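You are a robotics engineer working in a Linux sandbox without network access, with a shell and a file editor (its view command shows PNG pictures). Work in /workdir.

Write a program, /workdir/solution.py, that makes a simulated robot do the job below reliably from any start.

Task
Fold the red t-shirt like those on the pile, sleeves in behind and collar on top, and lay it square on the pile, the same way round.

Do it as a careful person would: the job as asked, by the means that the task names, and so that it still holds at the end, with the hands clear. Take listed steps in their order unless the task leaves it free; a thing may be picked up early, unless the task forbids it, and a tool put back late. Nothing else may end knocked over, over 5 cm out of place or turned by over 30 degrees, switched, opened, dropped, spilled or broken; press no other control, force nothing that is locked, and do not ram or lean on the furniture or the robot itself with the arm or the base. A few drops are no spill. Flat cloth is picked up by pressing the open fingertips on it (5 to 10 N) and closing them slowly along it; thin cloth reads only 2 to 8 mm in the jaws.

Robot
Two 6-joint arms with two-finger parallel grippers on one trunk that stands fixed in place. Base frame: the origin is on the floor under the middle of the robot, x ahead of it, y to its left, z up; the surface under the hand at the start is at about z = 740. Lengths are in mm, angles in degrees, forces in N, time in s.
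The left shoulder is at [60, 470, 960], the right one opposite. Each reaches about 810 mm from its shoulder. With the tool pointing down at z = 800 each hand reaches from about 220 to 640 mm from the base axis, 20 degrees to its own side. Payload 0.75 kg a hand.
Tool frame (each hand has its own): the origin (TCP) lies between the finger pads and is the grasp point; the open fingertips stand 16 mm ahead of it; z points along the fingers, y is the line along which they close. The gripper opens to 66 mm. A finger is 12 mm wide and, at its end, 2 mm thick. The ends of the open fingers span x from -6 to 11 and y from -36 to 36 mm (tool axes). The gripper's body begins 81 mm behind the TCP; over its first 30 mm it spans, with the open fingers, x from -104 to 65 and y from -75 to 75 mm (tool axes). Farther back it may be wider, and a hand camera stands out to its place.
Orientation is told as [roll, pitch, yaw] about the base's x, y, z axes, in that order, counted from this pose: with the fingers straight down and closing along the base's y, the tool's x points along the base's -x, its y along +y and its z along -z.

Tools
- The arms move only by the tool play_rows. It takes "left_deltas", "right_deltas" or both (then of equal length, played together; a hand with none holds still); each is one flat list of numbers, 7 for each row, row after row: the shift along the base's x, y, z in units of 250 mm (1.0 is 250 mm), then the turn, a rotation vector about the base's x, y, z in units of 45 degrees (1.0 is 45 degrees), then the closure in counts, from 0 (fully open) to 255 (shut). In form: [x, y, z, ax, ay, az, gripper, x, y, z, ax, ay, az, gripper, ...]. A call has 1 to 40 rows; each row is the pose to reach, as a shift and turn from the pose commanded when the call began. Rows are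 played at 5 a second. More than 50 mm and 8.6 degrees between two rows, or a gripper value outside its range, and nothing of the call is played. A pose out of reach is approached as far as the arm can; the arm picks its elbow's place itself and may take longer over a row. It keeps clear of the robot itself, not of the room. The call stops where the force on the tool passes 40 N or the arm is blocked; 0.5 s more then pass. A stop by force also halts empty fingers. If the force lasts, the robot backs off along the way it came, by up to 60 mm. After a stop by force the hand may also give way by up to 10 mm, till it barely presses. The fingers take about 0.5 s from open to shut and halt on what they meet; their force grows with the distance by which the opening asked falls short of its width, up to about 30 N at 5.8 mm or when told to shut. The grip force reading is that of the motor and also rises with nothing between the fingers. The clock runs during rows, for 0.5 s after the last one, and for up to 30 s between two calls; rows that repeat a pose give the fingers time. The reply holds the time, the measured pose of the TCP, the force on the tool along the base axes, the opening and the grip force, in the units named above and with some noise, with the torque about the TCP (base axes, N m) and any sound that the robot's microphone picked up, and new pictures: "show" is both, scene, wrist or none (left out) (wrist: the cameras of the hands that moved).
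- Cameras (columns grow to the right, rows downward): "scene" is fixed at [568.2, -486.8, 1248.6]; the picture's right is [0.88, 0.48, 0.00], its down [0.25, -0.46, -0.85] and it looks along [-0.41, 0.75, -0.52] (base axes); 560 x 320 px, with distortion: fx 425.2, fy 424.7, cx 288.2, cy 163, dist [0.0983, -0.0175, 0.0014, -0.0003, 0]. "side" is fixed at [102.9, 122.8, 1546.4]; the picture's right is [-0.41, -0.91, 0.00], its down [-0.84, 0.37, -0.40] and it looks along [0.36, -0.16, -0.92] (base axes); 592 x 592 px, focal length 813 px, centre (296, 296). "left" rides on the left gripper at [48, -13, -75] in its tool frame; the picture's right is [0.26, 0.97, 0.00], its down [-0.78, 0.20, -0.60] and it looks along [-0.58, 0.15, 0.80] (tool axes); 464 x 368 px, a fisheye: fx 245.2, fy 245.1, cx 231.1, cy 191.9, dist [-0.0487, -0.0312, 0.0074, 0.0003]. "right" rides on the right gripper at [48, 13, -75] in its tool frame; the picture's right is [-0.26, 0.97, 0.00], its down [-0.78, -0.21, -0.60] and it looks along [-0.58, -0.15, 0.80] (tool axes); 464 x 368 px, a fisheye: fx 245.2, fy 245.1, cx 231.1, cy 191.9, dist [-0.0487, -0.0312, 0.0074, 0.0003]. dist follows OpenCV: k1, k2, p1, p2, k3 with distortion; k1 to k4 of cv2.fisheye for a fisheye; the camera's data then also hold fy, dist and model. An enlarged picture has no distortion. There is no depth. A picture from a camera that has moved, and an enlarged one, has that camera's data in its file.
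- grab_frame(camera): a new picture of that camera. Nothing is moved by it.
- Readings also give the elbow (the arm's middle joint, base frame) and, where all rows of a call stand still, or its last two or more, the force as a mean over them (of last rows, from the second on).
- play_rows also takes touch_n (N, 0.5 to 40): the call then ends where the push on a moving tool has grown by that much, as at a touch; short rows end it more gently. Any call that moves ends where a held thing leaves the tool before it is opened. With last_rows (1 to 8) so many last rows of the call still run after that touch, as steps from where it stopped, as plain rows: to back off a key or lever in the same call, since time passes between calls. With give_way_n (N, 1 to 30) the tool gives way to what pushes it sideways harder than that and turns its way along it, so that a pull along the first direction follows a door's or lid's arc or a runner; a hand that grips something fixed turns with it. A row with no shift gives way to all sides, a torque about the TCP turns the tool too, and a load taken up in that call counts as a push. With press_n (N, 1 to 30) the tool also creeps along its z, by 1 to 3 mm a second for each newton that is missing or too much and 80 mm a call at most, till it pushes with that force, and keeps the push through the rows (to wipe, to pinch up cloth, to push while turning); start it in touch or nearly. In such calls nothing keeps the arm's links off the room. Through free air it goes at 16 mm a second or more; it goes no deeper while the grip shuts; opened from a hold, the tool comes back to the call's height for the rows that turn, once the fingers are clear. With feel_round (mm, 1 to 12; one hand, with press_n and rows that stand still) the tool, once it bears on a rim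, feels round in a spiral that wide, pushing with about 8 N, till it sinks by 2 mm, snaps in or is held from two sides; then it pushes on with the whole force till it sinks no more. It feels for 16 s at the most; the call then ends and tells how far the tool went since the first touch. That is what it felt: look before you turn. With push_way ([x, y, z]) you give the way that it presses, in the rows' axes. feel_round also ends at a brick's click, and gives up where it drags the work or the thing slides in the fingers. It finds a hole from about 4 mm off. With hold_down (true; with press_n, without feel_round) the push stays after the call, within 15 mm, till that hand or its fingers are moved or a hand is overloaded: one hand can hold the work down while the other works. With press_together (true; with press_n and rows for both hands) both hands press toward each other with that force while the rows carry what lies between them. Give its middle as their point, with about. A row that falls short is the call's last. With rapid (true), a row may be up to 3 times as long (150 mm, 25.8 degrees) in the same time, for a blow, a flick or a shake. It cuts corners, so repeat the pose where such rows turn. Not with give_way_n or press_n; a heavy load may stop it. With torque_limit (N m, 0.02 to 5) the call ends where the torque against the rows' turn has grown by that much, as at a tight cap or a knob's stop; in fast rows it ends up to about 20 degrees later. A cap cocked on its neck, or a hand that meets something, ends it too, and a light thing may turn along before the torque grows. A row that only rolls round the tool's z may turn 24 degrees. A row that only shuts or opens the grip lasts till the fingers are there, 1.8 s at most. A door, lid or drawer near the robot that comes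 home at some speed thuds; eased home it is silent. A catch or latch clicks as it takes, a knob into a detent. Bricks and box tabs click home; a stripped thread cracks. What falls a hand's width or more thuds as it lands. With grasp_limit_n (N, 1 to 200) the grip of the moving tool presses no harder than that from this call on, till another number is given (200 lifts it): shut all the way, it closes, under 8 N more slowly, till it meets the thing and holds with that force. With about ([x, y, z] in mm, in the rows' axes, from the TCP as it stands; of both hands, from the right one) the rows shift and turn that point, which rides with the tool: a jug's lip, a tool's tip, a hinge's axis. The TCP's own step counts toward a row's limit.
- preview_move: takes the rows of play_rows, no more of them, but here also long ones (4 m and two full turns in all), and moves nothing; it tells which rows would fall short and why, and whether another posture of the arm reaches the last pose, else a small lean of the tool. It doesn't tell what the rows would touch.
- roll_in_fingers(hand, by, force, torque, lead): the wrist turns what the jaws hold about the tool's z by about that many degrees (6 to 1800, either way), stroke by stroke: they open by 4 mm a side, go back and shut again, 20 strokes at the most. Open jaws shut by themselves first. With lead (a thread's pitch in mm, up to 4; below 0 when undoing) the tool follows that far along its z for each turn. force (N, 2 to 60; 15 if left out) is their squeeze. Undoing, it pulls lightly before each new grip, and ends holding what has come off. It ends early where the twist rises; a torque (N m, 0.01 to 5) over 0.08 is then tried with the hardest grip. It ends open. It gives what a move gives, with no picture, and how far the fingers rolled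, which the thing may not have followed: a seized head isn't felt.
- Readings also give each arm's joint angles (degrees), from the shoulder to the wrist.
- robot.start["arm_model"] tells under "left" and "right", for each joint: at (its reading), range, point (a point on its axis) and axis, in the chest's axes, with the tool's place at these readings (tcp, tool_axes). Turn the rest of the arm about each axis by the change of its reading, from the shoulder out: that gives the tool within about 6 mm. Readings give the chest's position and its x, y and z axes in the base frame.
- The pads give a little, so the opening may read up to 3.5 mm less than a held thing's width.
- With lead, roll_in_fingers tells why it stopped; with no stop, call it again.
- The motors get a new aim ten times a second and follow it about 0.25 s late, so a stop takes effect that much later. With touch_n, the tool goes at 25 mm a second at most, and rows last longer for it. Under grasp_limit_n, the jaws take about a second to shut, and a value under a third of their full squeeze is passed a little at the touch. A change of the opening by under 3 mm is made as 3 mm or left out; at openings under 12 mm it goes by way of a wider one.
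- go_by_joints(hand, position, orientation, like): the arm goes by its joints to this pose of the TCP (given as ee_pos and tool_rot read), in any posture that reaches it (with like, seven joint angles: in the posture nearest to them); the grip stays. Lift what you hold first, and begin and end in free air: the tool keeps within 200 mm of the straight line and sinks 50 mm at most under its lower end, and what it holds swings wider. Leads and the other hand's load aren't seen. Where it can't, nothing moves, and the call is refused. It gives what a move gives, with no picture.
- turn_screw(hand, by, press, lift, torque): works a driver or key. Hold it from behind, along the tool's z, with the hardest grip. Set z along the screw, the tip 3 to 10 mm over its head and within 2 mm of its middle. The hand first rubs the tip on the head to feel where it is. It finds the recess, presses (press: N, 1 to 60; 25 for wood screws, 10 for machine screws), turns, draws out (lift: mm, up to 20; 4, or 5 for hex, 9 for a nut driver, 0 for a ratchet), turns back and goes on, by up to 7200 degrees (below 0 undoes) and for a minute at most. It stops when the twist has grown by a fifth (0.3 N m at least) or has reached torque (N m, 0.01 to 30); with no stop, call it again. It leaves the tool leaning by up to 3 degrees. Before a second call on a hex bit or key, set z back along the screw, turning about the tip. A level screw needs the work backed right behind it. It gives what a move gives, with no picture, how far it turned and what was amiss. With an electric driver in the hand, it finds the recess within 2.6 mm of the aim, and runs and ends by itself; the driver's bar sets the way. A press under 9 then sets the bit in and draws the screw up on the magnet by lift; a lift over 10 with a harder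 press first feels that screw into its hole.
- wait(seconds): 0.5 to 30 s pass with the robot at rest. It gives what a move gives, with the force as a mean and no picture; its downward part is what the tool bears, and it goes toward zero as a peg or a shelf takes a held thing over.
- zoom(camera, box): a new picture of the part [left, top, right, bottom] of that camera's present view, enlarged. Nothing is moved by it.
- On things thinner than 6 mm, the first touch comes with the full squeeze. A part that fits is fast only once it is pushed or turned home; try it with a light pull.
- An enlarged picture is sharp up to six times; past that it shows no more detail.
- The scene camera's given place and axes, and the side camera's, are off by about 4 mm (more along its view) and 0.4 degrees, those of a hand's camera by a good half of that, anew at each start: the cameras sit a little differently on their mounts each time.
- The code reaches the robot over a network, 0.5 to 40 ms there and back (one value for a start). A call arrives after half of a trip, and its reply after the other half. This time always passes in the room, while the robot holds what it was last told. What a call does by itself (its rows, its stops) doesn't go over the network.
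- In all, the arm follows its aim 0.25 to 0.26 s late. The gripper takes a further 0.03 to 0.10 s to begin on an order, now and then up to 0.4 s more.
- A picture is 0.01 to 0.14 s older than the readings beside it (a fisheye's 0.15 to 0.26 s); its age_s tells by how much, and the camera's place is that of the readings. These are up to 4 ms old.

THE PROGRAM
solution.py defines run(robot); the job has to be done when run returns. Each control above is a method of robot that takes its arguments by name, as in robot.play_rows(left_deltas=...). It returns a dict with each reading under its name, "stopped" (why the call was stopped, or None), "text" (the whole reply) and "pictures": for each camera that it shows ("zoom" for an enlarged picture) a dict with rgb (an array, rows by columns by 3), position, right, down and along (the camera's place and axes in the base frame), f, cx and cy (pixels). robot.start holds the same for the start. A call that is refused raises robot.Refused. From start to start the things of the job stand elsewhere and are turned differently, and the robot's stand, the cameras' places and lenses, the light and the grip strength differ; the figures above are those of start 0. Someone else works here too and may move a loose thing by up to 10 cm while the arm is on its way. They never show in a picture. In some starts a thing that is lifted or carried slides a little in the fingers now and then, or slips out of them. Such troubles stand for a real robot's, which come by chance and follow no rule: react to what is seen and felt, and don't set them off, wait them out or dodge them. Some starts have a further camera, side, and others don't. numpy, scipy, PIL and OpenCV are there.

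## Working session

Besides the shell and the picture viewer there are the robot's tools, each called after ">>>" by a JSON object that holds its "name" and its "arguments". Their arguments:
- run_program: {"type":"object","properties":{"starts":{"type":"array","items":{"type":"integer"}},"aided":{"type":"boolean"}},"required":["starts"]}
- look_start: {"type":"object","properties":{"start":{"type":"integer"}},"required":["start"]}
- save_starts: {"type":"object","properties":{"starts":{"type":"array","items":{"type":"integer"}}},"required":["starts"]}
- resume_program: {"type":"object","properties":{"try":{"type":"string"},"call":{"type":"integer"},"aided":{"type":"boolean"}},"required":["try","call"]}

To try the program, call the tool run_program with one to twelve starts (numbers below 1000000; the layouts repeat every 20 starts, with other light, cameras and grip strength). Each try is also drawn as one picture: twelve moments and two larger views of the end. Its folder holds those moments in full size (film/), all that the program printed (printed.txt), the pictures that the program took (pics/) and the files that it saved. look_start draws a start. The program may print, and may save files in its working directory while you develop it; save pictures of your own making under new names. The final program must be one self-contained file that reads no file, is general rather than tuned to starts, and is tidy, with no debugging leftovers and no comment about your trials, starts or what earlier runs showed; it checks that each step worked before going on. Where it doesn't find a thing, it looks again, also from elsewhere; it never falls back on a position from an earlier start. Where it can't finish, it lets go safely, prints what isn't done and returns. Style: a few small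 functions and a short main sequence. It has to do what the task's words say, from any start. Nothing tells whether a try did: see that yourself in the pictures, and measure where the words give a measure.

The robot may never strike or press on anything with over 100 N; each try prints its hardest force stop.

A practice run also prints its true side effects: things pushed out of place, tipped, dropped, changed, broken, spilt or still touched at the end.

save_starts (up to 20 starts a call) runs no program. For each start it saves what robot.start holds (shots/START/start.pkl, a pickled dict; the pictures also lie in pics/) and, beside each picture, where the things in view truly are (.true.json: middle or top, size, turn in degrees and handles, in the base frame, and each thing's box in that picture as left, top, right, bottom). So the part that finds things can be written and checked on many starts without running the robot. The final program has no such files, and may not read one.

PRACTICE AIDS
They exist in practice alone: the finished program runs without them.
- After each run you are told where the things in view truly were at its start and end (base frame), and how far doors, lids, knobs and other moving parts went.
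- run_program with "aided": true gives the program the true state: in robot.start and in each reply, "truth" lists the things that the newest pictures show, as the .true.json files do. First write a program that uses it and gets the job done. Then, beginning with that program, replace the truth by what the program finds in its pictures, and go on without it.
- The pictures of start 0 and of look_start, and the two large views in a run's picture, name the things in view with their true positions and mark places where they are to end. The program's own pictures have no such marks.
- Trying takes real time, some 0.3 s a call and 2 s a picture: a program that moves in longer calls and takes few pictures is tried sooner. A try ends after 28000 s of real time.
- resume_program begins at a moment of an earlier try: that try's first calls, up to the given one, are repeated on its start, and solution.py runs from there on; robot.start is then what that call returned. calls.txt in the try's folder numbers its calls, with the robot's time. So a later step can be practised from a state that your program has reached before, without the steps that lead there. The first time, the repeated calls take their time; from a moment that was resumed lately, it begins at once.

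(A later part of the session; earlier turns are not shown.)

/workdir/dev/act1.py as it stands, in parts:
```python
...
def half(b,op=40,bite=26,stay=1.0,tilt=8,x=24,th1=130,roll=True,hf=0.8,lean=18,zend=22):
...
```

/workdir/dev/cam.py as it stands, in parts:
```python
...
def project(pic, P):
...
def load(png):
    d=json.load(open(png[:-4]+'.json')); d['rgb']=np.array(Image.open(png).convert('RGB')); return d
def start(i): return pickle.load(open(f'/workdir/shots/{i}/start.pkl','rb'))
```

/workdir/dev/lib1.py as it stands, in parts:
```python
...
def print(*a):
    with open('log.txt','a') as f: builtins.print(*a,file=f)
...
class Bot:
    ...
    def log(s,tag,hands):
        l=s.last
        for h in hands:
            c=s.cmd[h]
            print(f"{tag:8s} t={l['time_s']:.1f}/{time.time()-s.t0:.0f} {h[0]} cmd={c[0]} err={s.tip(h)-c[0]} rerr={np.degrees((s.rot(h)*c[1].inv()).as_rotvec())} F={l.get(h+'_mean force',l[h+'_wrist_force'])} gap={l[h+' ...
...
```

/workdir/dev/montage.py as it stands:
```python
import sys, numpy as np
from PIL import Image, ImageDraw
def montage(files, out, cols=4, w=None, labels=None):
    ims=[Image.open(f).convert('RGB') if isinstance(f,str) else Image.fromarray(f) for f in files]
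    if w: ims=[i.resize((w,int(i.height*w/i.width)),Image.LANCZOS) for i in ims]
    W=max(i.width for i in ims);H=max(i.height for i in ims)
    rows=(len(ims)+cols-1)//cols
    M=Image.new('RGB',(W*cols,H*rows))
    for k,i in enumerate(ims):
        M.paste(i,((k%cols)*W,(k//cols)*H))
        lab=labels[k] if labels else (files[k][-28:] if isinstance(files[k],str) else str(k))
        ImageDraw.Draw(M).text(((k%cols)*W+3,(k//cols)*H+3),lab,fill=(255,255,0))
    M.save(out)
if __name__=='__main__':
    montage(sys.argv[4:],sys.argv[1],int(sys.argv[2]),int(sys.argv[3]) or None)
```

View /workdir/dev/m1.png

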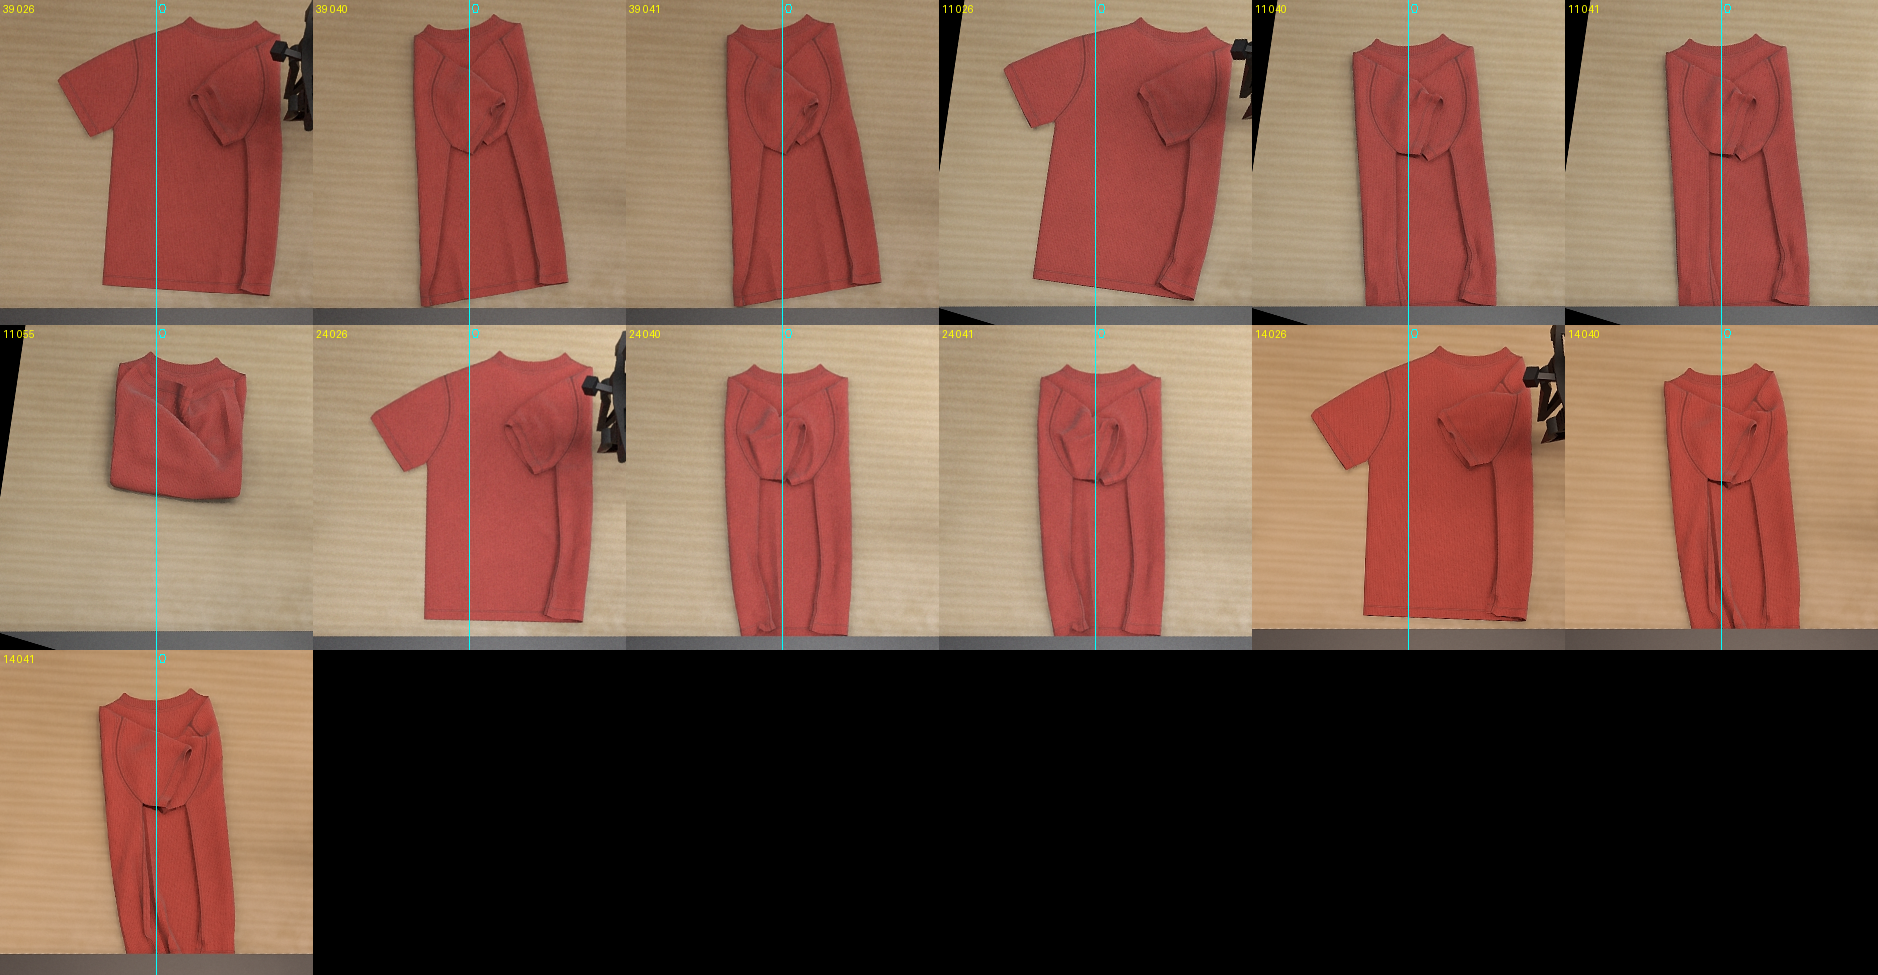

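```bash
cd /workdir/dev; cat > st1.py <<'E'
from cam import *
import os
from montage import montage
ims=[];L=[]
for i in sorted(int(d) for d in os.listdir('../shots')):
    s=start(i); row=[]
    for c,p in s['pictures'].items():
        rgb=cv2.GaussianBlur(p['rgb'].astype(np.float32),(0,0),0.8)+4; red=np.log(rgb[...,0]/rgb[...,1]); g=rgb[...,1]
        v=np.clip(red*200,0,255).astype(np.uint8); t,_=cv2.threshold(v,0,1,cv2.THRESH_OTSU); t/=200
        hi=red>t; lo=(~hi)&(g>np.percentile(g[~hi],40))
        row.append(f"{c[:2]} t{t:.2f} c{np.median(red[hi]):.2f} b{np.median(red[lo]):.2f} g{np.median(g[lo]):.0f}")
    if i<20 or i in(24,29): print(i,' | '.join(row))
    if i in (1,14,17,24):
        for c,p in s['pictures'].items(): ims.append(p['rgb']); L.append(f'{i}{c}')
montage(ims,'m1.png',4,400,L)
print(s['pictures']['left'].keys(), s.keys())
print(s['arm_model']['right'])
E
python3 st1.py
```

```text
0 sc t0.33 c0.63 b0.07 g106 | ri t0.33 c0.60 b0.03 g215 | le t0.29 c0.56 b0.02 g225 | si t0.40 c0.75 b0.08 g162
1 sc t0.30 c0.54 b0.03 g143 | ri t0.30 c0.52 b0.05 g238 | le t0.23 c0.37 b0.03 g244 | si t0.41 c0.76 b0.10 g175
2 sc t0.36 c0.69 b0.08 g163 | ri t0.28 c0.53 b0.02 g232 | le t0.23 c0.43 b0.01 g244 | si t0.34 c0.67 b-0.06 g132
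3 sc t0.36 c0.68 b0.04 g160 | ri t0.32 c0.55 b0.06 g239 | le t0.21 c0.34 b0.03 g250 | si t0.40 c0.75 b0.10 g179
4 sc t0.37 c0.66 b0.05 g177 | ri t0.36 c0.65 b0.08 g208 | le t0.26 c0.46 b0.00 g258 | si t0.45 c0.82 b0.13 g146
5 sc t0.29 c0.57 b-0.02 g186 | ri t0.20 c0.36 b0.00 g258 | le t0.24 c0.43 b0.01 g222 | si t0.41 c0.76 b0.12 g176
6 sc t0.38 c0.71 b0.07 g176 | ri t0.33 c0.58 b0.05 g233 | le t0.32 c0.55 b0.07 g218 | si t0.42 c0.77 b0.12 g186
7 sc t0.31 c0.59 b0.06 g129 | ri t0.34 c0.62 b0.06 g228 | le t0.29 c0.52 b0.06 g203 | si t0.39 c0.74 b0.08 g176
8 sc t0.27 c0.47 b0.00 g171 | ri t0.28 c0.51 b0.01 g223 | le t0.22 c0.37 b0.01 g251 | si t0.34 c0.68 b0.04 g188
9 sc t0.40 c0.72 b0.09 g165 | ri t0.35 c0.64 b0.05 g221 | le t0.34 c0.61 b0.07 g205 | si t0.41 c0.78 b0.02 g117
10 sc t0.35 c0.67 b0.06 g199 | ri t0.30 c0.58 b0.02 g218 | le t0.31 c0.55 b0.06 g199 | si t0.33 c0.67 b0.00 g150
11 sc t0.33 c0.62 b0.00 g184 | ri t0.32 c0.59 b0.03 g226 | le t0.33 c0.58 b0.06 g235 | si t0.41 c0.77 b0.10 g169
12 sc t0.29 c0.56 b-0.00 g188 | ri t0.29 c0.55 b0.01 g218 | le t0.30 c0.54 b0.04 g240 | si t0.40 c0.75 b0.09 g172
13 sc t0.34 c0.62 b0.05 g143 | ri t0.32 c0.56 b0.05 g236 | le t0.28 c0.51 b0.03 g210 | si t0.45 c0.80 b0.13 g161
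14 sc t0.29 c0.55 b0.04 g173 | ri t0.26 c0.47 b0.01 g242 | le t0.27 c0.44 b0.06 g225 | si t0.54 c0.89 b0.22 g152
15 sc t0.28 c0.51 b0.02 g181 | ri t0.26 c0.49 b-0.01 g208 | le t0.20 c0.36 b-0.00 g258 | si t0.35 c0.70 b-0.03 g133
16 sc t0.25 c0.48 b0.00 g196 | ri t0.25 c0.47 b-0.00 g258 | le t0.20 c0.37 b0.01 g204 | si t0.21 c0.44 b-0.21 g180
17 sc t0.33 c0.57 b0.05 g208 | ri t0.27 c0.48 b0.00 g258 | le t0.29 c0.50 b0.07 g233 | si t0.45 c0.79 b0.15 g190
18 sc t0.34 c0.67 b0.05 g176 | ri t0.33 c0.58 b0.05 g220 | le t0.29 c0.54 b0.03 g211 | si t0.43 c0.79 b0.13 g162
19 sc t0.36 c0.68 b0.06 g176 | ri t0.29 c0.55 b0.01 g250 | le t0.28 c0.52 b0.03 g250 | si t0.41 c0.77 b0.10 g168
24 sc t0.36 c0.66 b0.07 g177 | ri t0.30 c0.55 b0.03 g234 | le t0.27 c0.50 b0.02 g237 | si t0.41 c0.77 b0.11 g177
29 sc t0.33 c0.59 b0.03 g194 | ri t0.26 c0.45 b0.02 g253 | le t0.20 c0.34 b-0.00 g247 | si t0.42 c0.78 b0.12 g165
dict_keys(['position', 'right', 'down', 'along', 'f', 'cx', 'cy', 'fy', 'dist', 'model', 'age_s', 'rgb']) dict_keys(['stopped', 'text', 'time_s', 'left_ee_pos', 'left_tool_rot', 'left_wrist_force', 'left_ft_torque', 'left_finger_gap', 'left_finger_force', 'left_joint angles', 'left_elbow', 'right_ee_pos', 'right_tool_rot', 'right_wrist_force', 'right_ft_torque', 'right_finger_gap', 'right_finger_force', 'right_joint angles', 'right_elbow', 'chest position', 'chest axes', 'pictures', 'arm_model'])
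{'at': [52.0, 16.76, 0.0, 71.03, -0.01, 93.54, 51.71], 'range': [[-175.0, 175.0], [-104.0, 70.0], [0.0, 0.0], [2.0, 178.0], [-175.0, 175.0], [-105.0, 126.0], [-175.0, 175.0]], 'point': [[60.0, -470.0, -48.0], [60.0, -470.0, 0.0], [60.0, -470.0, 0.0], [148.4, -356.9, 270.1], [271.4, -199.4, 277.8], [332.9, -120.7, 281.7], [331.4, -122.6, 177.0]], 'axis': [[0.0, 0.0, 1.0], [-0.788, 0.6157, 0.0], [0.0, 0.0, 0.0], [-0.788, 0.6157, 0.0], [0.6152, 0.7874, 0.0387], [-0.788, 0.6157, -0.0002], [-0.0141, -0.0183, -0.9997]], 'slides': [False, False, False, False, False, False, False], 'tcp': [330.2, -124.3, 82.0], 'tool_axes': [[-0.9999, -0.0042, 0.0133], [-0.0044, 0.9998, -0.0182], [-0.0133, -0.0183, -0.9997]]}
```

View /workdir/dev/m1.png

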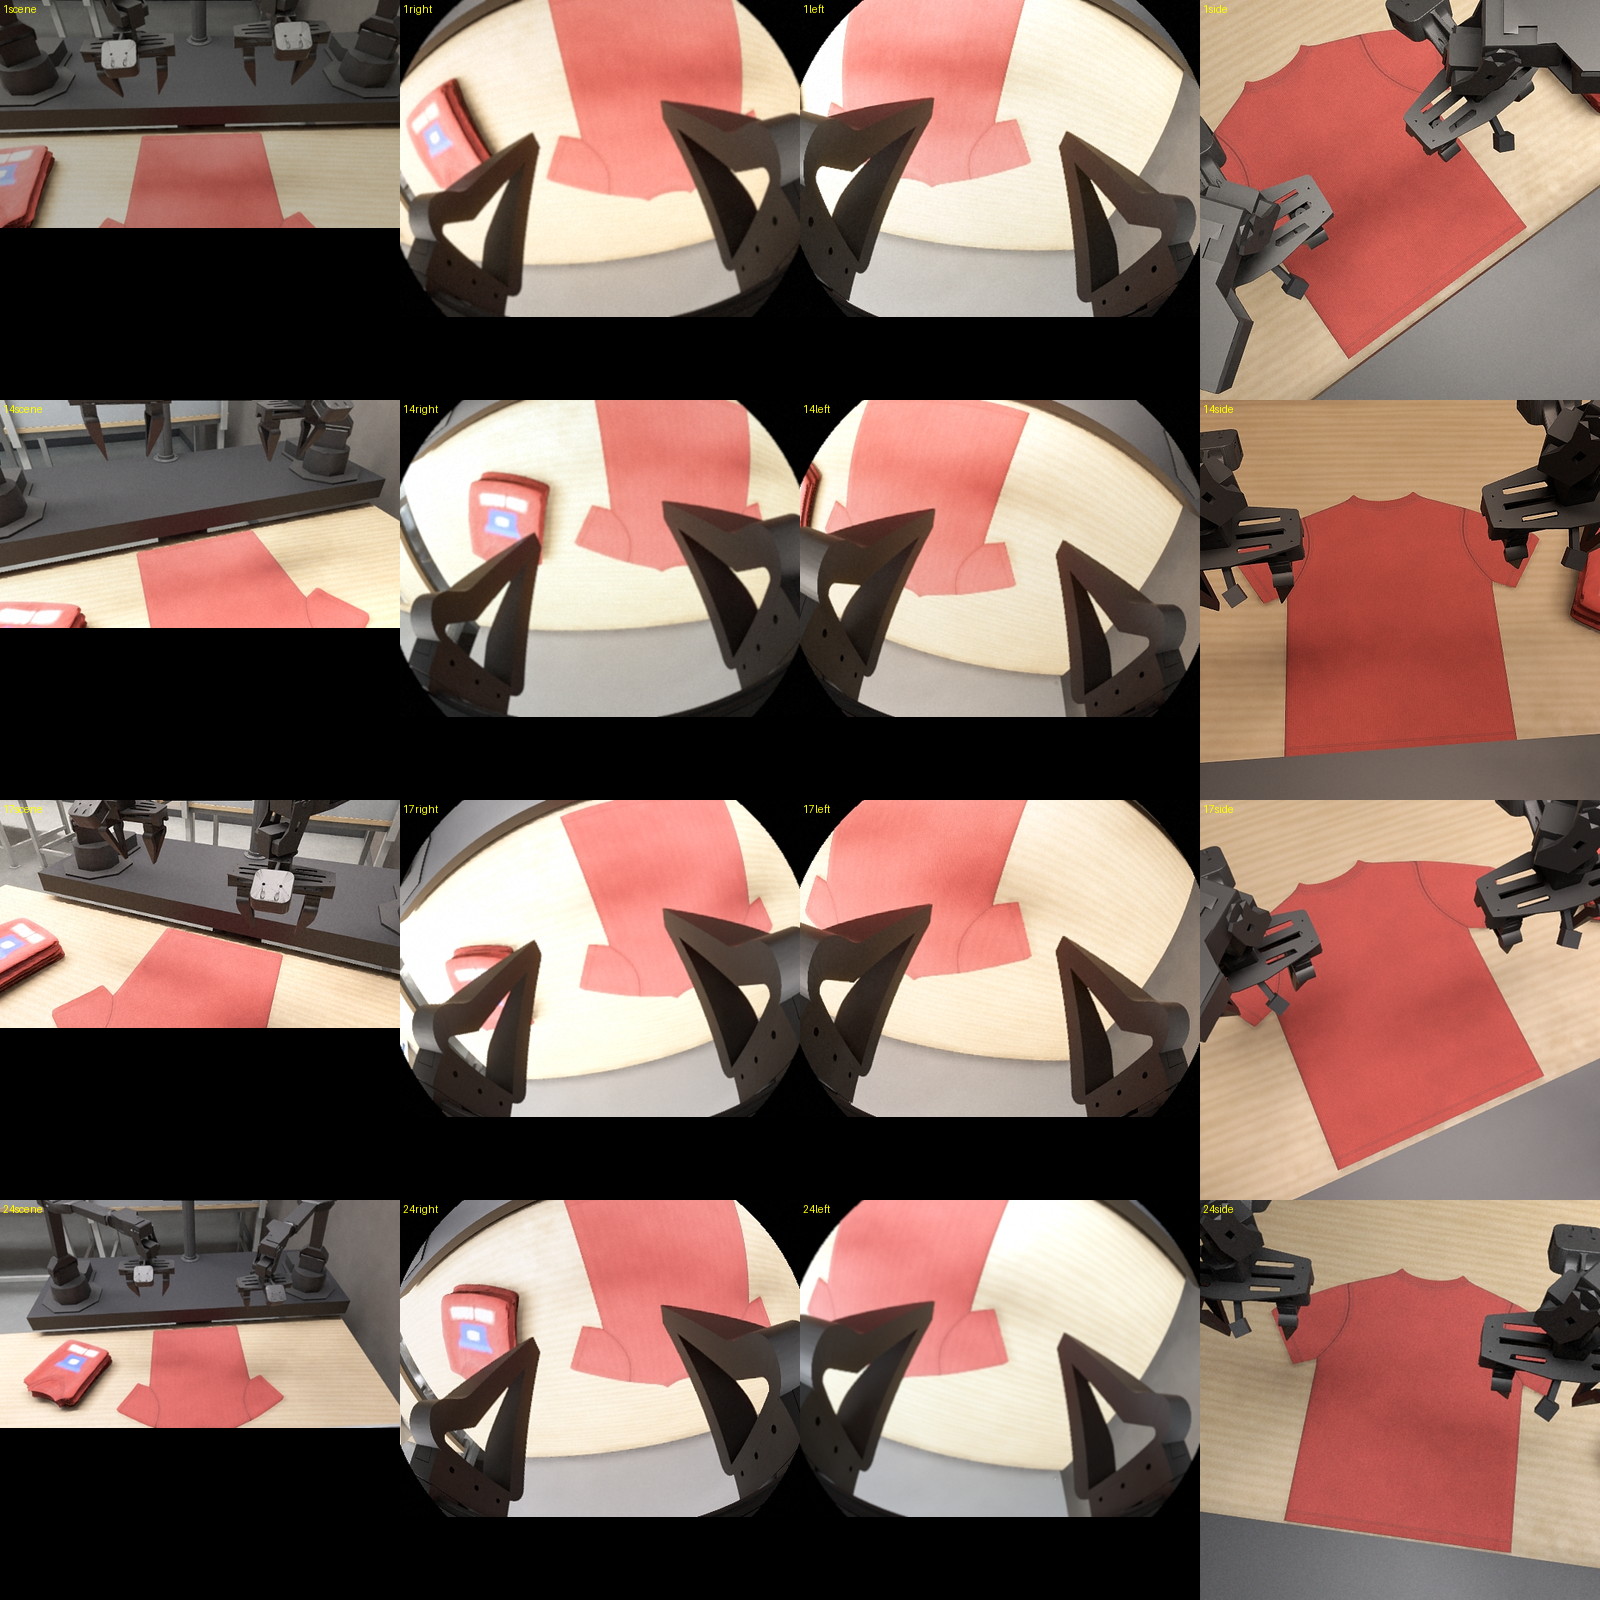

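```bash
cd /workdir/dev; cat > see.py <<'E'
import numpy as np, cv2
from scipy.optimize import least_squares
from scipy.spatial.transform import Rotation as Rot
from cam import project
def vec(*a): return np.array(a,float)
def cloth_map(pic):
    """Per pixel: +1 on red cloth, -1 on the bare top, 0 on what is dark (the robot)."""
    if 'map' not in pic:
        rgb=cv2.GaussianBlur(pic['rgb'].astype(np.float32),(0,0),0.7)+4
        red=np.log(rgb[...,0]/rgb[...,1])
        lit=rgb[...,0]>0.45*np.percentile(rgb[...,0],85)
        low,high=np.percentile(red[lit],[3,97])
        for _ in range(6):
            split=max((low+high)/2,low+0.13)
            low=np.median(red[lit&(red<=split)])
            high=np.median(red[lit&(red>split)]) if (lit&(red>split)).any() else low+1
        pic['map']=(np.clip((red-split)/(0.6*(split-low)),-1,1)*lit).astype(np.float32)
    return pic['map']
def sample(pic,xy,z):
    uv=project(pic,np.concatenate([xy,np.broadcast_to(np.asarray(z,float)[...,None],xy.shape[:-1]+(1,))],-1)).astype(np.float32)-0.5
    return cv2.remap(cloth_map(pic),uv[...,0],uv[...,1],cv2.INTER_LINEAR)
def turn(a): return np.array([[np.cos(a),-np.sin(a)],[np.sin(a),np.cos(a)]])
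def place(pose,pts): return np.asarray(pts,float)@turn(pose[2]).T+pose[:2]
def rim(poly,counts=None,spacing=12):
    """points along a counter-clockwise polygon, with outward normals"""
    d=np.roll(poly,-1,0)-poly; L=np.linalg.norm(d,axis=1)
    if counts is None: counts=np.maximum(np.round(L/spacing).astype(int)-1,0)
    k=np.repeat(np.arange(len(poly)),counts); t=np.concatenate([np.arange(1,n+1)/(n+1) for n in counts])
    return poly[k]+d[k]*t[:,None],(d[:,::-1]*[1,-1]/L[:,None])[k],counts
def edges(pic,pts,normals,z,span):
    """offset of the nearest cloth edge along each normal, nan where none is seen"""
    s=np.arange(-span-8,span+8.5)
    v=sample(pic,pts[:,None]+normals[:,None]*s[:,None],z)
    c=np.cumsum(v,1); inner=(c[:,6:-10]-np.pad(c,((0,0),(1,0)))[:,:-17])/7; outer=(c[:,16:]-c[:,9:-7])/7
    good=(inner>0.6)&(outer<-0.6)&(v[:,8:-8]>=0)&(v[:,9:-7]<0)
    k=np.argmin(np.where(good,abs(s[8:-8]),1e9),1); r=np.arange(len(pts))
    a,b=v[r,k+8],v[r,k+9]
    return np.where(good.any(1),s[k+8]+a/(a-b+1e-9),np.nan)
def fit(model,p0,sigma,pics,z,spans=(40,16,8),log=None):
    """model(params) -> polygon. Fits it to the cloth's edges, letting each camera sit a little off."""
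    counts=rim(model(p0))[2]; n=len(p0); x=np.concatenate([p0,np.zeros(6*len(pics))]); x0=x.copy()
    loose=lambda pic: [4,4,4,.05,.05,.05] if 'tip' in pic else [3,3,3,.006,.006,.006]
    sig=np.concatenate([sigma]+[loose(p) for p in pics])
    def moved(pic,d):
        R=Rot.from_rotvec(d[3:]).as_matrix(); o=pic.get('tip',pic['position'])
        return R,o+R@(np.array(pic['position'])-o)+d[:3]
    for span in spans:
        pts,nor,_=rim(model(x[:n]),counts); seen=[]
        for i,pic in enumerate(pics):
            R,C=moved(pic,x[n+6*i:n+6*i+6]); cloth_map(pic)
            off=edges({**pic,'position':C,**{k:R@pic[k] for k in ('right','down','along')}},pts,nor,z,span); ok=np.isfinite(off)
            rays=(np.c_[pts[ok]+nor[ok]*off[ok,None],np.full(ok.sum(),z)]-C)@R
            seen.append((ok,rays))
        def residual(u):
            x=x0+u*sig; pts,nor,_=rim(model(x[:n]),counts); out=[u]
            for i,(pic,(ok,rays)) in enumerate(zip(pics,seen)):
                R,C=moved(pic,x[n+6*i:n+6*i+6]); r=rays@R.T
                e=np.sum((C[:2]+r[:,:2]*((z-C[2])/r[:,2:])-pts[ok])*nor[ok],1)/(span/8)
                out.append(0.5*e/(1+e*e)**0.25)
            return np.concatenate(out)
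        x=x0+least_squares(residual,(x-x0)/sig,max_nfev=15).x*sig
    if log is not None: log.update(cams=x[n:].reshape(-1,6),seen=seen,res=residual((x-x0)/sig)[len(x):])
    return x[:n],np.any([ok for ok,_ in seen],0).mean()
HALF=np.array([(0,166),(265,166),(246,205),(342,256),(407,140),(447,53),(437,30),(434,0)],float)
def outline(half=HALF): return np.concatenate([half*[1,-1],half[-2::-1]])
def with_tip(pic):
    if pic.get('model')=='fisheye':
        R=np.array([pic['right'],pic['down'],pic['along']]).T
        pic['tip']=np.array(pic['position'])+R@vec(0,-17,102)
    return pic
E
cat > st2.py <<'E'
from see import *; from cam import *; import os,time
np.set_printoptions(precision=1,suppress=True,linewidth=200)
H=[]
for i in list(range(0,20)):
    s=start(i); pics=[with_tip(p) for p in s['pictures'].values()]; log={}; t=time.time()
    def model(p):
        h=HALF+p[3:].reshape(-1,2); h[-1,1]=0; h[0,0]=0
        return place(p[:3],outline(h))
    p,f=fit(model,np.r_[190,0,0,np.zeros(16)],np.r_[30,30,.1,np.full(16,5)],pics,742,log=log); H.append(HALF+p[3:].reshape(-1,2))
    m=lambda p: place(p,outline())
    q,f2=fit(m,vec(200,10,.03),vec(50,50,.2),pics[:3],742); q2,f3=fit(m,vec(200,10,.03),vec(50,50,.2),pics[1:3],742)
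    d=lambda p: np.r_[place(p[:3],[(230,0)])[0]-(420,0),np.degrees(p[2])]
    print(i,d(p),'noside',d(q),'hands',d(q2),round(f,2),round(f2,2),[int(o.sum()) for o,_ in log['seen']],'R',log['cams'][1,:3],np.degrees(log['cams'][1,3:]),'L',log['cams'][2,:3],np.degrees(log['cams'][2,3:]),round(time.time()-t,1))
print(np.median(H,0).tolist(),np.std(H,0).T)
E
python3 st2.py
```

```text
0 [ 0.7 -0.2 -0.1] noside [-2.3 -0.9 -0.3] hands [-1.4  0.5  0.2] 1.0 1.0 [87, 82, 81, 94] R [-0.3  2.5  3.5] [ 1.4 -0.6 -2.8] L [-1.7 -2.5  1.6] [-0.6  0.1 -0.3] 0.5
1 [-1.9 -2.3  0.1] noside [-1.8 -2.4  0.4] hands [-4.5 -4.   1.3] 1.0 0.95 [73, 78, 67, 75] R [-1.6  3.9  3.8] [2.5 0.4 3.9] L [4.1 2.  1. ] [ 1.9 -1.5 -2.7] 0.5
2 [ 6.7 -2.7  0.2] noside [ 5.2 -0.5  0.4] hands [2.6 3.4 1.8] 0.99 0.85 [91, 93, 51, 69] R [-1.7  0.5  8.8] [ 3.8  3.2 -0.9] L [ 1.  -6.5 -1.4] [-1.  -3.9  0.6] 0.6
3 [-2.9  1.3 -0. ] noside [-7.6  1.7 -0.1] hands [-5.6 -0.4 -0.2] 1.0 0.74 [71, 80, 63, 92] R [ 0.1  3.2 -1. ] [-2.1 -2.6 -0.1] L [-1.3 -0.1  4.4] [ 0.8 -0.8  0.2] 0.5
4 [ 0.5  0.1 -0. ] noside [-3.8 -1.2  0.1] hands [-7.8 -2.8 -0.4] 1.0 0.93 [74, 73, 82, 96] R [ 2.4  0.3 -0.4] [-0.1  0.3 -0.6] L [2.  2.4 2.6] [-0.1  2.7  3.3] 0.5
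5 [-4.9  0.1  0.3] noside [-5.5 -0.8  0.4] hands [-2.6 -2.6 -0.2] 0.85 0.83 [79, 50, 80, 84] R [-0.2 -1.8  1.2] [-1.   0.4  1.7] L [-2.7  0.1  2.2] [ 0.7  1.  -0.8] 0.5
6 [ 8.5 -0.2 -0.2] noside [-5.  -0.7 -0.8] hands [-6.1 -3.  -1.3] 1.0 0.83 [63, 80, 56, 115] R [ 4.4  0.2 -0.4] [-1.4 -0.7  2.1] L [0.5 3.  3.8] [-1.2  0.7 -0.9] 0.6
7 [-0.3 -3.8 -0.4] noside [-1.3 -5.7 -0.6] hands [-3.4 -7.4 -1.6] 1.0 0.89 [88, 65, 94, 95] R [2.2 3.2 0.7] [-0.8 -3.1 -0.3] L [-2.5 -0.7  5.2] [-1.3  3.7  0.8] 0.5
8 [ 0.5 -2.8  0.2] noside [ 0.1 -3.7  0.3] hands [-1.5 -6.  -1.5] 1.0 0.82 [53, 78, 81, 84] R [ 4.4  1.4 -1.3] [-2.  -2.6  2. ] L [-2.7 -1.1  3.1] [-3.5  3.5 -1.2] 0.5
9 [-1.2 -0.5  0. ] noside [ 0.6  2.9 -0.2] hands [ 0.3  1.7 -1.7] 1.0 0.97 [86, 105, 63, 51] R [ 1.3 -2.2 -0. ] [-2.4 -1.1 -0.7] L [0.2 3.1 3.5] [ 5.5 -1.4  0.1] 0.6
10 [ 9.7 -1.3  0.1] noside [-4.4 -2.8  0.2] hands [-2.9 -4.8 -1.8] 1.0 1.0 [89, 83, 68, 95] R [ 3.8  0.3 -2.1] [-2.2 -0.3  2.9] L [-2.1 -0.1  3.9] [ 1.6 -0.   2.2] 0.7
11 [ 2.4 -0.1 -0. ] noside [-1.2 -0.  -0.2] hands [-1.6 -0.3 -1.6] 1.0 0.93 [71, 80, 74, 94] R [ 0.8 -1.6  2.7] [-2.7 -0.2  4.3] L [-2.1 -1.3  1.5] [-0.6  1.3  1.5] 0.5
12 [1.3 0.1 0.2] noside [2.8 0.1 0.3] hands [ 0.8 -0.6  0.2] 1.0 1.0 [60, 104, 63, 96] R [-0.3  2.2  0.8] [-0.8 -2.7  4.3] L [1.3 1.  1.7] [ 2.1 -2.8 -0.7] 0.5
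13 [-2.2 -0.8  0.1] noside [-4.2 -1.6  0.1] hands [-3.2 -5.  -1.2] 1.0 0.85 [60, 80, 72, 90] R [ 0.7  5.6 -1.1] [ 0.7 -1.8  1.6] L [-0.9 -2.5  0.2] [-0.3 -0.1  4.8] 0.5
14 [ 6.1  0.  -0. ] noside [ 0.1  0.5 -0.2] hands [ 0.  -5.5 -3.4] 1.0 0.85 [54, 83, 82, 108] R [4.7 0.2 2.5] [-2.3 -4.2  6.2] L [-3.2  2.2  3.3] [-3.7  3.1  3.1] 0.6
15 [ 2.1 -1.   0.3] noside [-1.9 -2.3  0.7] hands [-0.3 -3.1  1.5] 1.0 0.99 [75, 86, 76, 66] R [-2.5  9.4  1.4] [ 2.9 -0.4 -5.5] L [-0.5 -5.5 -0.7] [-1.4 -2.3 -1. ] 0.6
16 [-7.6 -0.4  0.3] noside [-8.  -0.4  0.2] hands [-0.6 -5.1 -2.3] 1.0 0.79 [52, 81, 54, 87] R [ 0.2  3.  -2.1] [-1.7 -1.1  3.5] L [-3.5 -0.7  1.7] [-2.2  3.   4. ] 0.5
17 [ 3.7 -1.2 -0. ] noside [ 2.5 -3.5 -0.3] hands [ 2.4 -3.5  1. ] 1.0 0.92 [66, 90, 51, 103] R [-3.8  1.   5.6] [ 2.9  4.3 -5.1] L [0.1 2.1 2.5] [ 1.3 -0.4  1.2] 0.6
18 [-0.4 -0.   0.1] noside [-4.2 -0.6  0.4] hands [-4.  -1.2  0.7] 0.99 0.99 [80, 81, 70, 92] R [-1.2  4.1  1.3] [ 0.4  0.3 -4. ] L [ 0.3 -1.1 -0.5] [ 3.3 -2.2  1.8] 0.5
19 [ 2.3 -1.1 -0.1] noside [ 2.5 -0.5 -0. ] hands [-2.   0.2  1.2] 1.0 0.81 [86, 85, 57, 98] R [-2.   4.7  4.3] [ 1.  -0.8 -1.7] L [ 2.2 -4.3  2.4] [-2.1 -0.9 -6. ] 0.6
[[-4.644893077176017e-19, 165.56623461126955], [264.1454639378707, 166.3610801157518], [247.44482371077714, 204.89738041583757], [342.08091929012187, 262.37153130793814], [406.8141362877013, 143.7404028106157], [443.41359177037225, 49.34476874156367], [436.2763107195609, 29.484082951375846], [432.02879261738235, 1.6190545014712032e-19]] [[0.  2.2 2.2 1.7 1.3 1.6 1.6 1.5]
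 [0.3 0.5 0.6 1.3 1.  0.6 0.3 0. ]]
```

```bash
cd /workdir/dev; cat > st3.py <<'E'
from see import *; from cam import *; import glob
from montage import montage
np.set_printoptions(precision=1,suppress=True,linewidth=200)
HALF[:]=[(0,166),(265,166),(247,205),(343,260),(407,143),(444,50),(436,29),(433,0)]
ims=[];L=[]
for st in (19,59,119,139,39,1,11,13,17,29,24,14):
    f=sorted(glob.glob(f'../runs/006_start{st}/pics/*_right.png'))[1]; pic=with_tip(load(f)); log={}
    fit(lambda p: place(p,outline()),vec(190,0,0),vec(.1,.1,.0001),[pic],742,spans=(24,16,8,8),log=log)
    print(st,f[-13:-10],pic['tip'],log['seen'][0][0].sum(),log['cams'][0,:3],np.degrees(log['cams'][0,3:]),np.std(log['res']).round(2))
    if st in (19,59,1,14):
        ims+= [pic['rgb'],np.dstack([((cloth_map(pic)+1)*127).astype(np.uint8)]*3)]; L+=[str(st),'']
montage(ims,'m1.png',4,400,L)
E
python3 st3.py
```

```text
19 004 [ 212.2 -161.4  741.7] 23 [-2.3  3.5 -0.7] [ 0.1 -0.4 -1.1] 0.12
59 004 [ 249.2 -160.4  739.8] 9 [-0.5  6.2 -1.7] [-0.  -0.4 -1.6] 0.15
119 004 [ 213.7 -159.6  741.3] 23 [-0.   3.1 -0.7] [ 0.1 -0.5 -1.4] 0.13
139 004 [ 248.7 -159.7  739.3] 10 [-3.   4.9 -1.1] [-0.  -0.4 -1.5] 0.17
39 004 [ 298.3 -160.9  739.3] 9 [ 0.   2.7 -0.6] [-0.  -0.3 -1.3] 0.13
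1 005 [ 484.  -221.9  739.9] 12 [1.8 0.5 2.2] [-0.2 -0.7  3.1] 0.39
11 004 [ 212.3 -160.4  744.4] 26 [-1.3 -2.   0. ] [0.2 0.  6. ] 0.13
13 004 [ 248.7 -158.7  741.7] 9 [-0.8  4.4 -0.9] [0.2 0.1 1.6] 0.11
17 004 [ 226.7 -164.   737.9] 22 [-2.8  0.5 -0. ] [-0.2 -1.  -7.2] 0.22
29 005 [ 249.3 -161.2  741.9] 6 [ 0.  -2.1  0.3] [-0.  -0.  -0.2] 0.17
24 004 [ 228.2 -158.4  741.3] 21 [-0.6 -0.4  0.1] [ 0.1 -0.2 -0.3] 0.11
14 004 [ 337.8 -160.3  742.3] 8 [ 0.   0.5 -0.6] [0.1 0.7 4.8] 0.81
```

View /workdir/dev/m1.png

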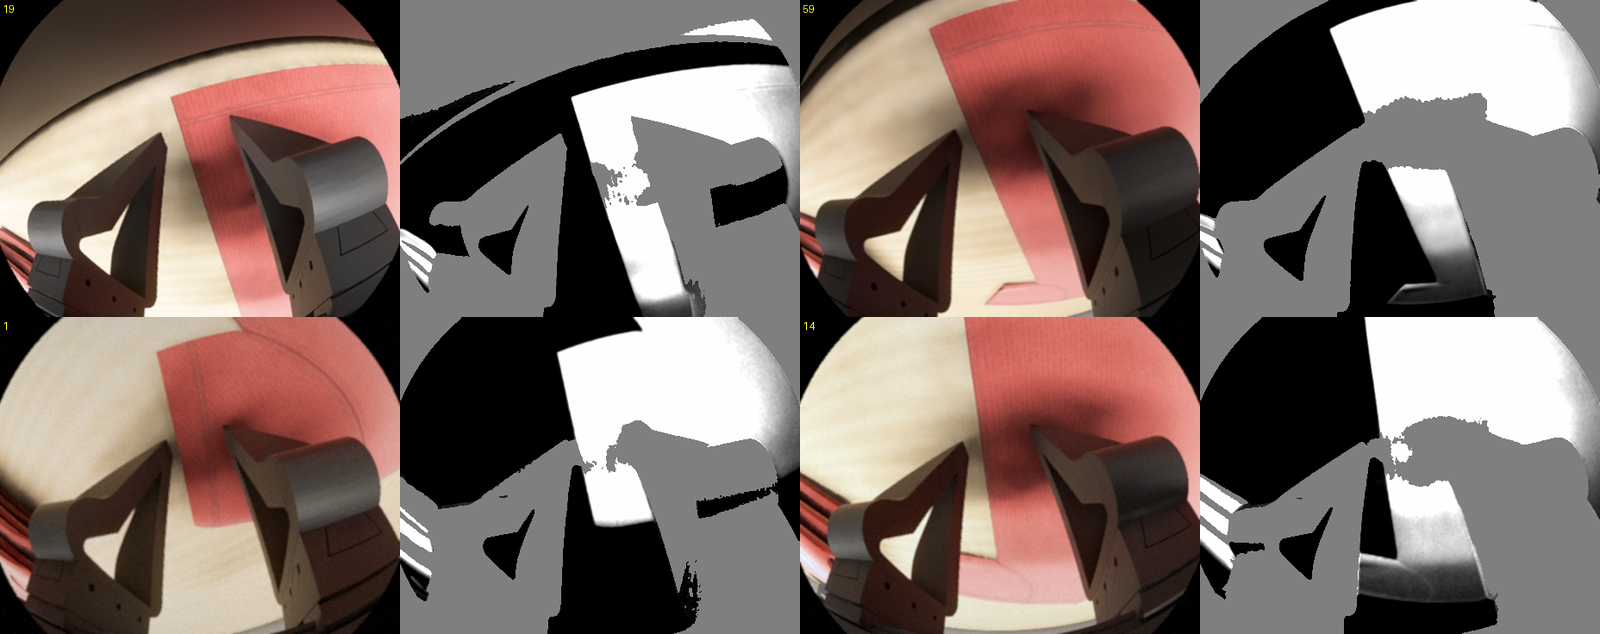

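```bash
cd /workdir/dev; sed -i 's/red=np.log(rgb\[...,0\]\/rgb\[...,1\])$/red=np.log(rgb)@np.float32([1,-1.5,0.5])/; s/split=max((low+high)\/2,low+0.13)/split=low+np.clip((high-low)\/2,0.13,0.24)/' see.py; cat > st4.py <<'E'
from see import *; from cam import *; import glob,re
np.set_printoptions(precision=1,suppress=True,linewidth=200)
HALF[:]=[(0,166),(265,166),(247,205),(343,260),(407,143),(444,50),(436,29),(433,0)]
for st in (19,59,11,17,14):
    txt=open(f'../runs/007_start{st}/log.txt').read(); oc=np.array(eval(re.search(r'truth own (\[\[.*?\]\])',txt).group(1)))[:,:2]
    m0=np.array([(0,-166.5),(0,166.5),(346,252.5),(346,-252.5)])
    pose=least_squares(lambda p:(place(p,m0)-oc).ravel(),vec(200,90,0)).x
    for h in ('right','left'):
      for f in sorted(glob.glob(f'../runs/007_start{st}/pics/*_{h}.png'))[:6]:
        pic=with_tip(load(f)); log={}; n=int(f.split('/')[-1][:3])
        if n in (13,14,37,38): continue
        fit(lambda p: place(p,outline()),pose if n else vec(190,0,0),vec(.1,.1,.0001),[pic],742,spans=(40,24,16,8,8),log=log)
        print(st,h[0],n,pic['tip'],log['seen'][0][0].sum(),log['cams'][0,:3],np.degrees(log['cams'][0,3:]),np.std(log['res']).round(2))
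E
python3 st4.py
```

```text
19 r 0 [ 321.3 -142.2 1035.7] 84 [0.6 5.  2.5] [ 1.2 -0.2 -1.5] 0.27
19 r 10 [ 544.1 -137.1  845.3] 29 [ 2.2  2.1 -0.9] [ 1.7 -1.3 -0.5] 0.4
19 r 20 [507.8  25.1 861.2] 61 [2.2 3.2 4.9] [ 0.8  0.5 -1.7] 0.41
19 r 34 [300.8  39.  948.7] 92 [-4.   8.9  4.7] [ 0.5 -0.4 -2. ] 0.5
19 l 0 [370.3 187.8 975.7] 61 [ 1.6 -3.5 -0.2] [-2.3 -0.7 -6.2] 0.37
19 l 11 [263.  -60.8 844.3] 56 [-7.9 -2.   0.6] [-4.7  0.  -6.2] 0.38
19 l 21 [239.5  13.2 858.6] 26 [ 2.8 -1.1  0.5] [-2.7 -3.2 -3.4] 0.05
19 l 33 [ 467.9  379.3 1010.2] 42 [ 0.3  0.3 -1.1] [-1.3 -2.2 -5. ] 0.35
59 r 0 [ 384.8 -153.8  958.5] 70 [ 5.8  5.7 -1.9] [ 1.3  0.1 -2. ] 0.32
59 r 10 [ 541.7 -138.6  843.3] 27 [ 3.5  3.1 -1.2] [ 1.2 -2.2 -1. ] 0.43
59 r 20 [503.9  15.1 852.5] 60 [5.  1.6 2.5] [ 1.5  0.2 -2.1] 0.48
59 r 34 [302.9  34.2 959.6] 87 [-1.2  6.9  0.7] [ 0.8 -0.3 -2.5] 0.5
59 l 0 [370.5 192.1 959.9] 68 [ 0.3 -4.7 -2.8] [-1.9 -0.3 -5.7] 0.33
59 l 11 [264.4 -59.8 843. ] 61 [-9.6 -3.1  2.1] [-4.9  0.3 -6. ] 0.32
59 l 21 [246.9  10.2 858.9] 26 [ 1.3 -1.3  0.7] [-2.9 -1.6 -3.6] 0.08
59 l 33 [ 474.   377.8 1007.2] 42 [-0.6  1.5 -1.2] [-1.  -1.5 -4.8] 0.36
11 r 0 [ 333.2 -110.1 1010.2] 78 [ 2.9 -2.6  0.9] [-2.4  0.1  4.5] 0.24
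11 r 10 [ 538.2 -140.9  842.4] 27 [ 1.7 -2.8  0.8] [-3.1 -0.9  4.6] 0.45
11 r 20 [508.5  18.7 846.8] 51 [ 2.  -4.8  9.3] [-5.8 -0.2  2.4] 0.4
11 r 34 [316.7  30.8 966.5] 90 [-3.2  1.8  1. ] [-2.9 -1.1  3.7] 0.47
11 l 0 [324.2 139.3 972.4] 78 [ 0.2 -0.9 -0.1] [-0.6  1.6  1.4] 0.28
11 l 11 [273.3 -54.6 845.3] 56 [-5.5  0.4  1.6] [-0.5  0.8  0.2] 0.24
11 l 21 [257.1  15.5 868.6] 22 [-0.8 -0.7  0.8] [-1.3  1.1  0.4] 0.05
11 l 33 [ 462.1  384.4 1022.2] 44 [-0.4 -1.3 -2.5] [-2.   1.   1.7] 0.35
17 r 0 [ 321.2 -143.6 1007.1] 90 [-4.5  2.1  6.3] [ 2.9  4.8 -5. ] 0.27
17 r 10 [ 541.5 -137.2  839.8] 31 [-1.8 -0.5  2.8] [ 4.3  0.9 -4.1] 0.42
17 r 20 [508.5  25.4 863.4] 65 [ 3.6 -8.8 12.9] [ 2.2  6.3 -6.4] 0.48
17 r 34 [307.2  38.4 952.1] 93 [-5.1  2.2 21.5] [ 1.9  3.5 -2.9] 0.48
17 l 0 [390.6 145.8 959.5] 54 [1.  3.2 1.6] [1.3 0.4 1.3] 0.31
17 l 11 [265.6 -58.9 847.1] 44 [-5.5  6.9  0.8] [ 1.8 -1.   0.3] 0.24
17 l 21 [249.8  12.1 856.3] 37 [-4.5  0.7  0.8] [ 1.1  2.5 -1.3] 0.12
17 l 33 [ 461.3  380.  1021.3] 41 [-3.2  5.7  0.7] [0.4 1.3 2.3] 0.39
14 r 0 [ 313.3 -159.1 1052.3] 79 [3.5 1.3 3.6] [-2.5 -3.9  6.5] 0.31
14 r 10 [ 541.4 -138.7  840.8] 28 [ 4.3 -0.   0.7] [-3.4 -2.9  7.1] 0.47
14 r 20 [508.9   0.5 851.4] 49 [4.7 2.1 6.7] [-4.6 -3.8  6.6] 0.43
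14 r 34 [296.4  35.4 952.3] 88 [-3.1  7.4 -0.5] [-1.4 -4.4  4.8] 0.45
14 l 0 [ 316.5  157.2 1005.6] 88 [-5.8 -1.7  6.4] [-3.   3.5  3.1] 0.29
14 l 11 [263.9 -58.6 846. ] 40 [-12.   -3.1   4.6] [-0.9  2.2  1.3] 0.16
14 l 21 [243.1   2.8 856.9] 31 [-2.1 -0.4  0.1] [-0.4  3.3  3.2] 0.08
14 l 33 [ 474.7  372.7 1006.6] 42 [-2.3  0.3  0.1] [-5.6  1.5  3.4] 0.36
```

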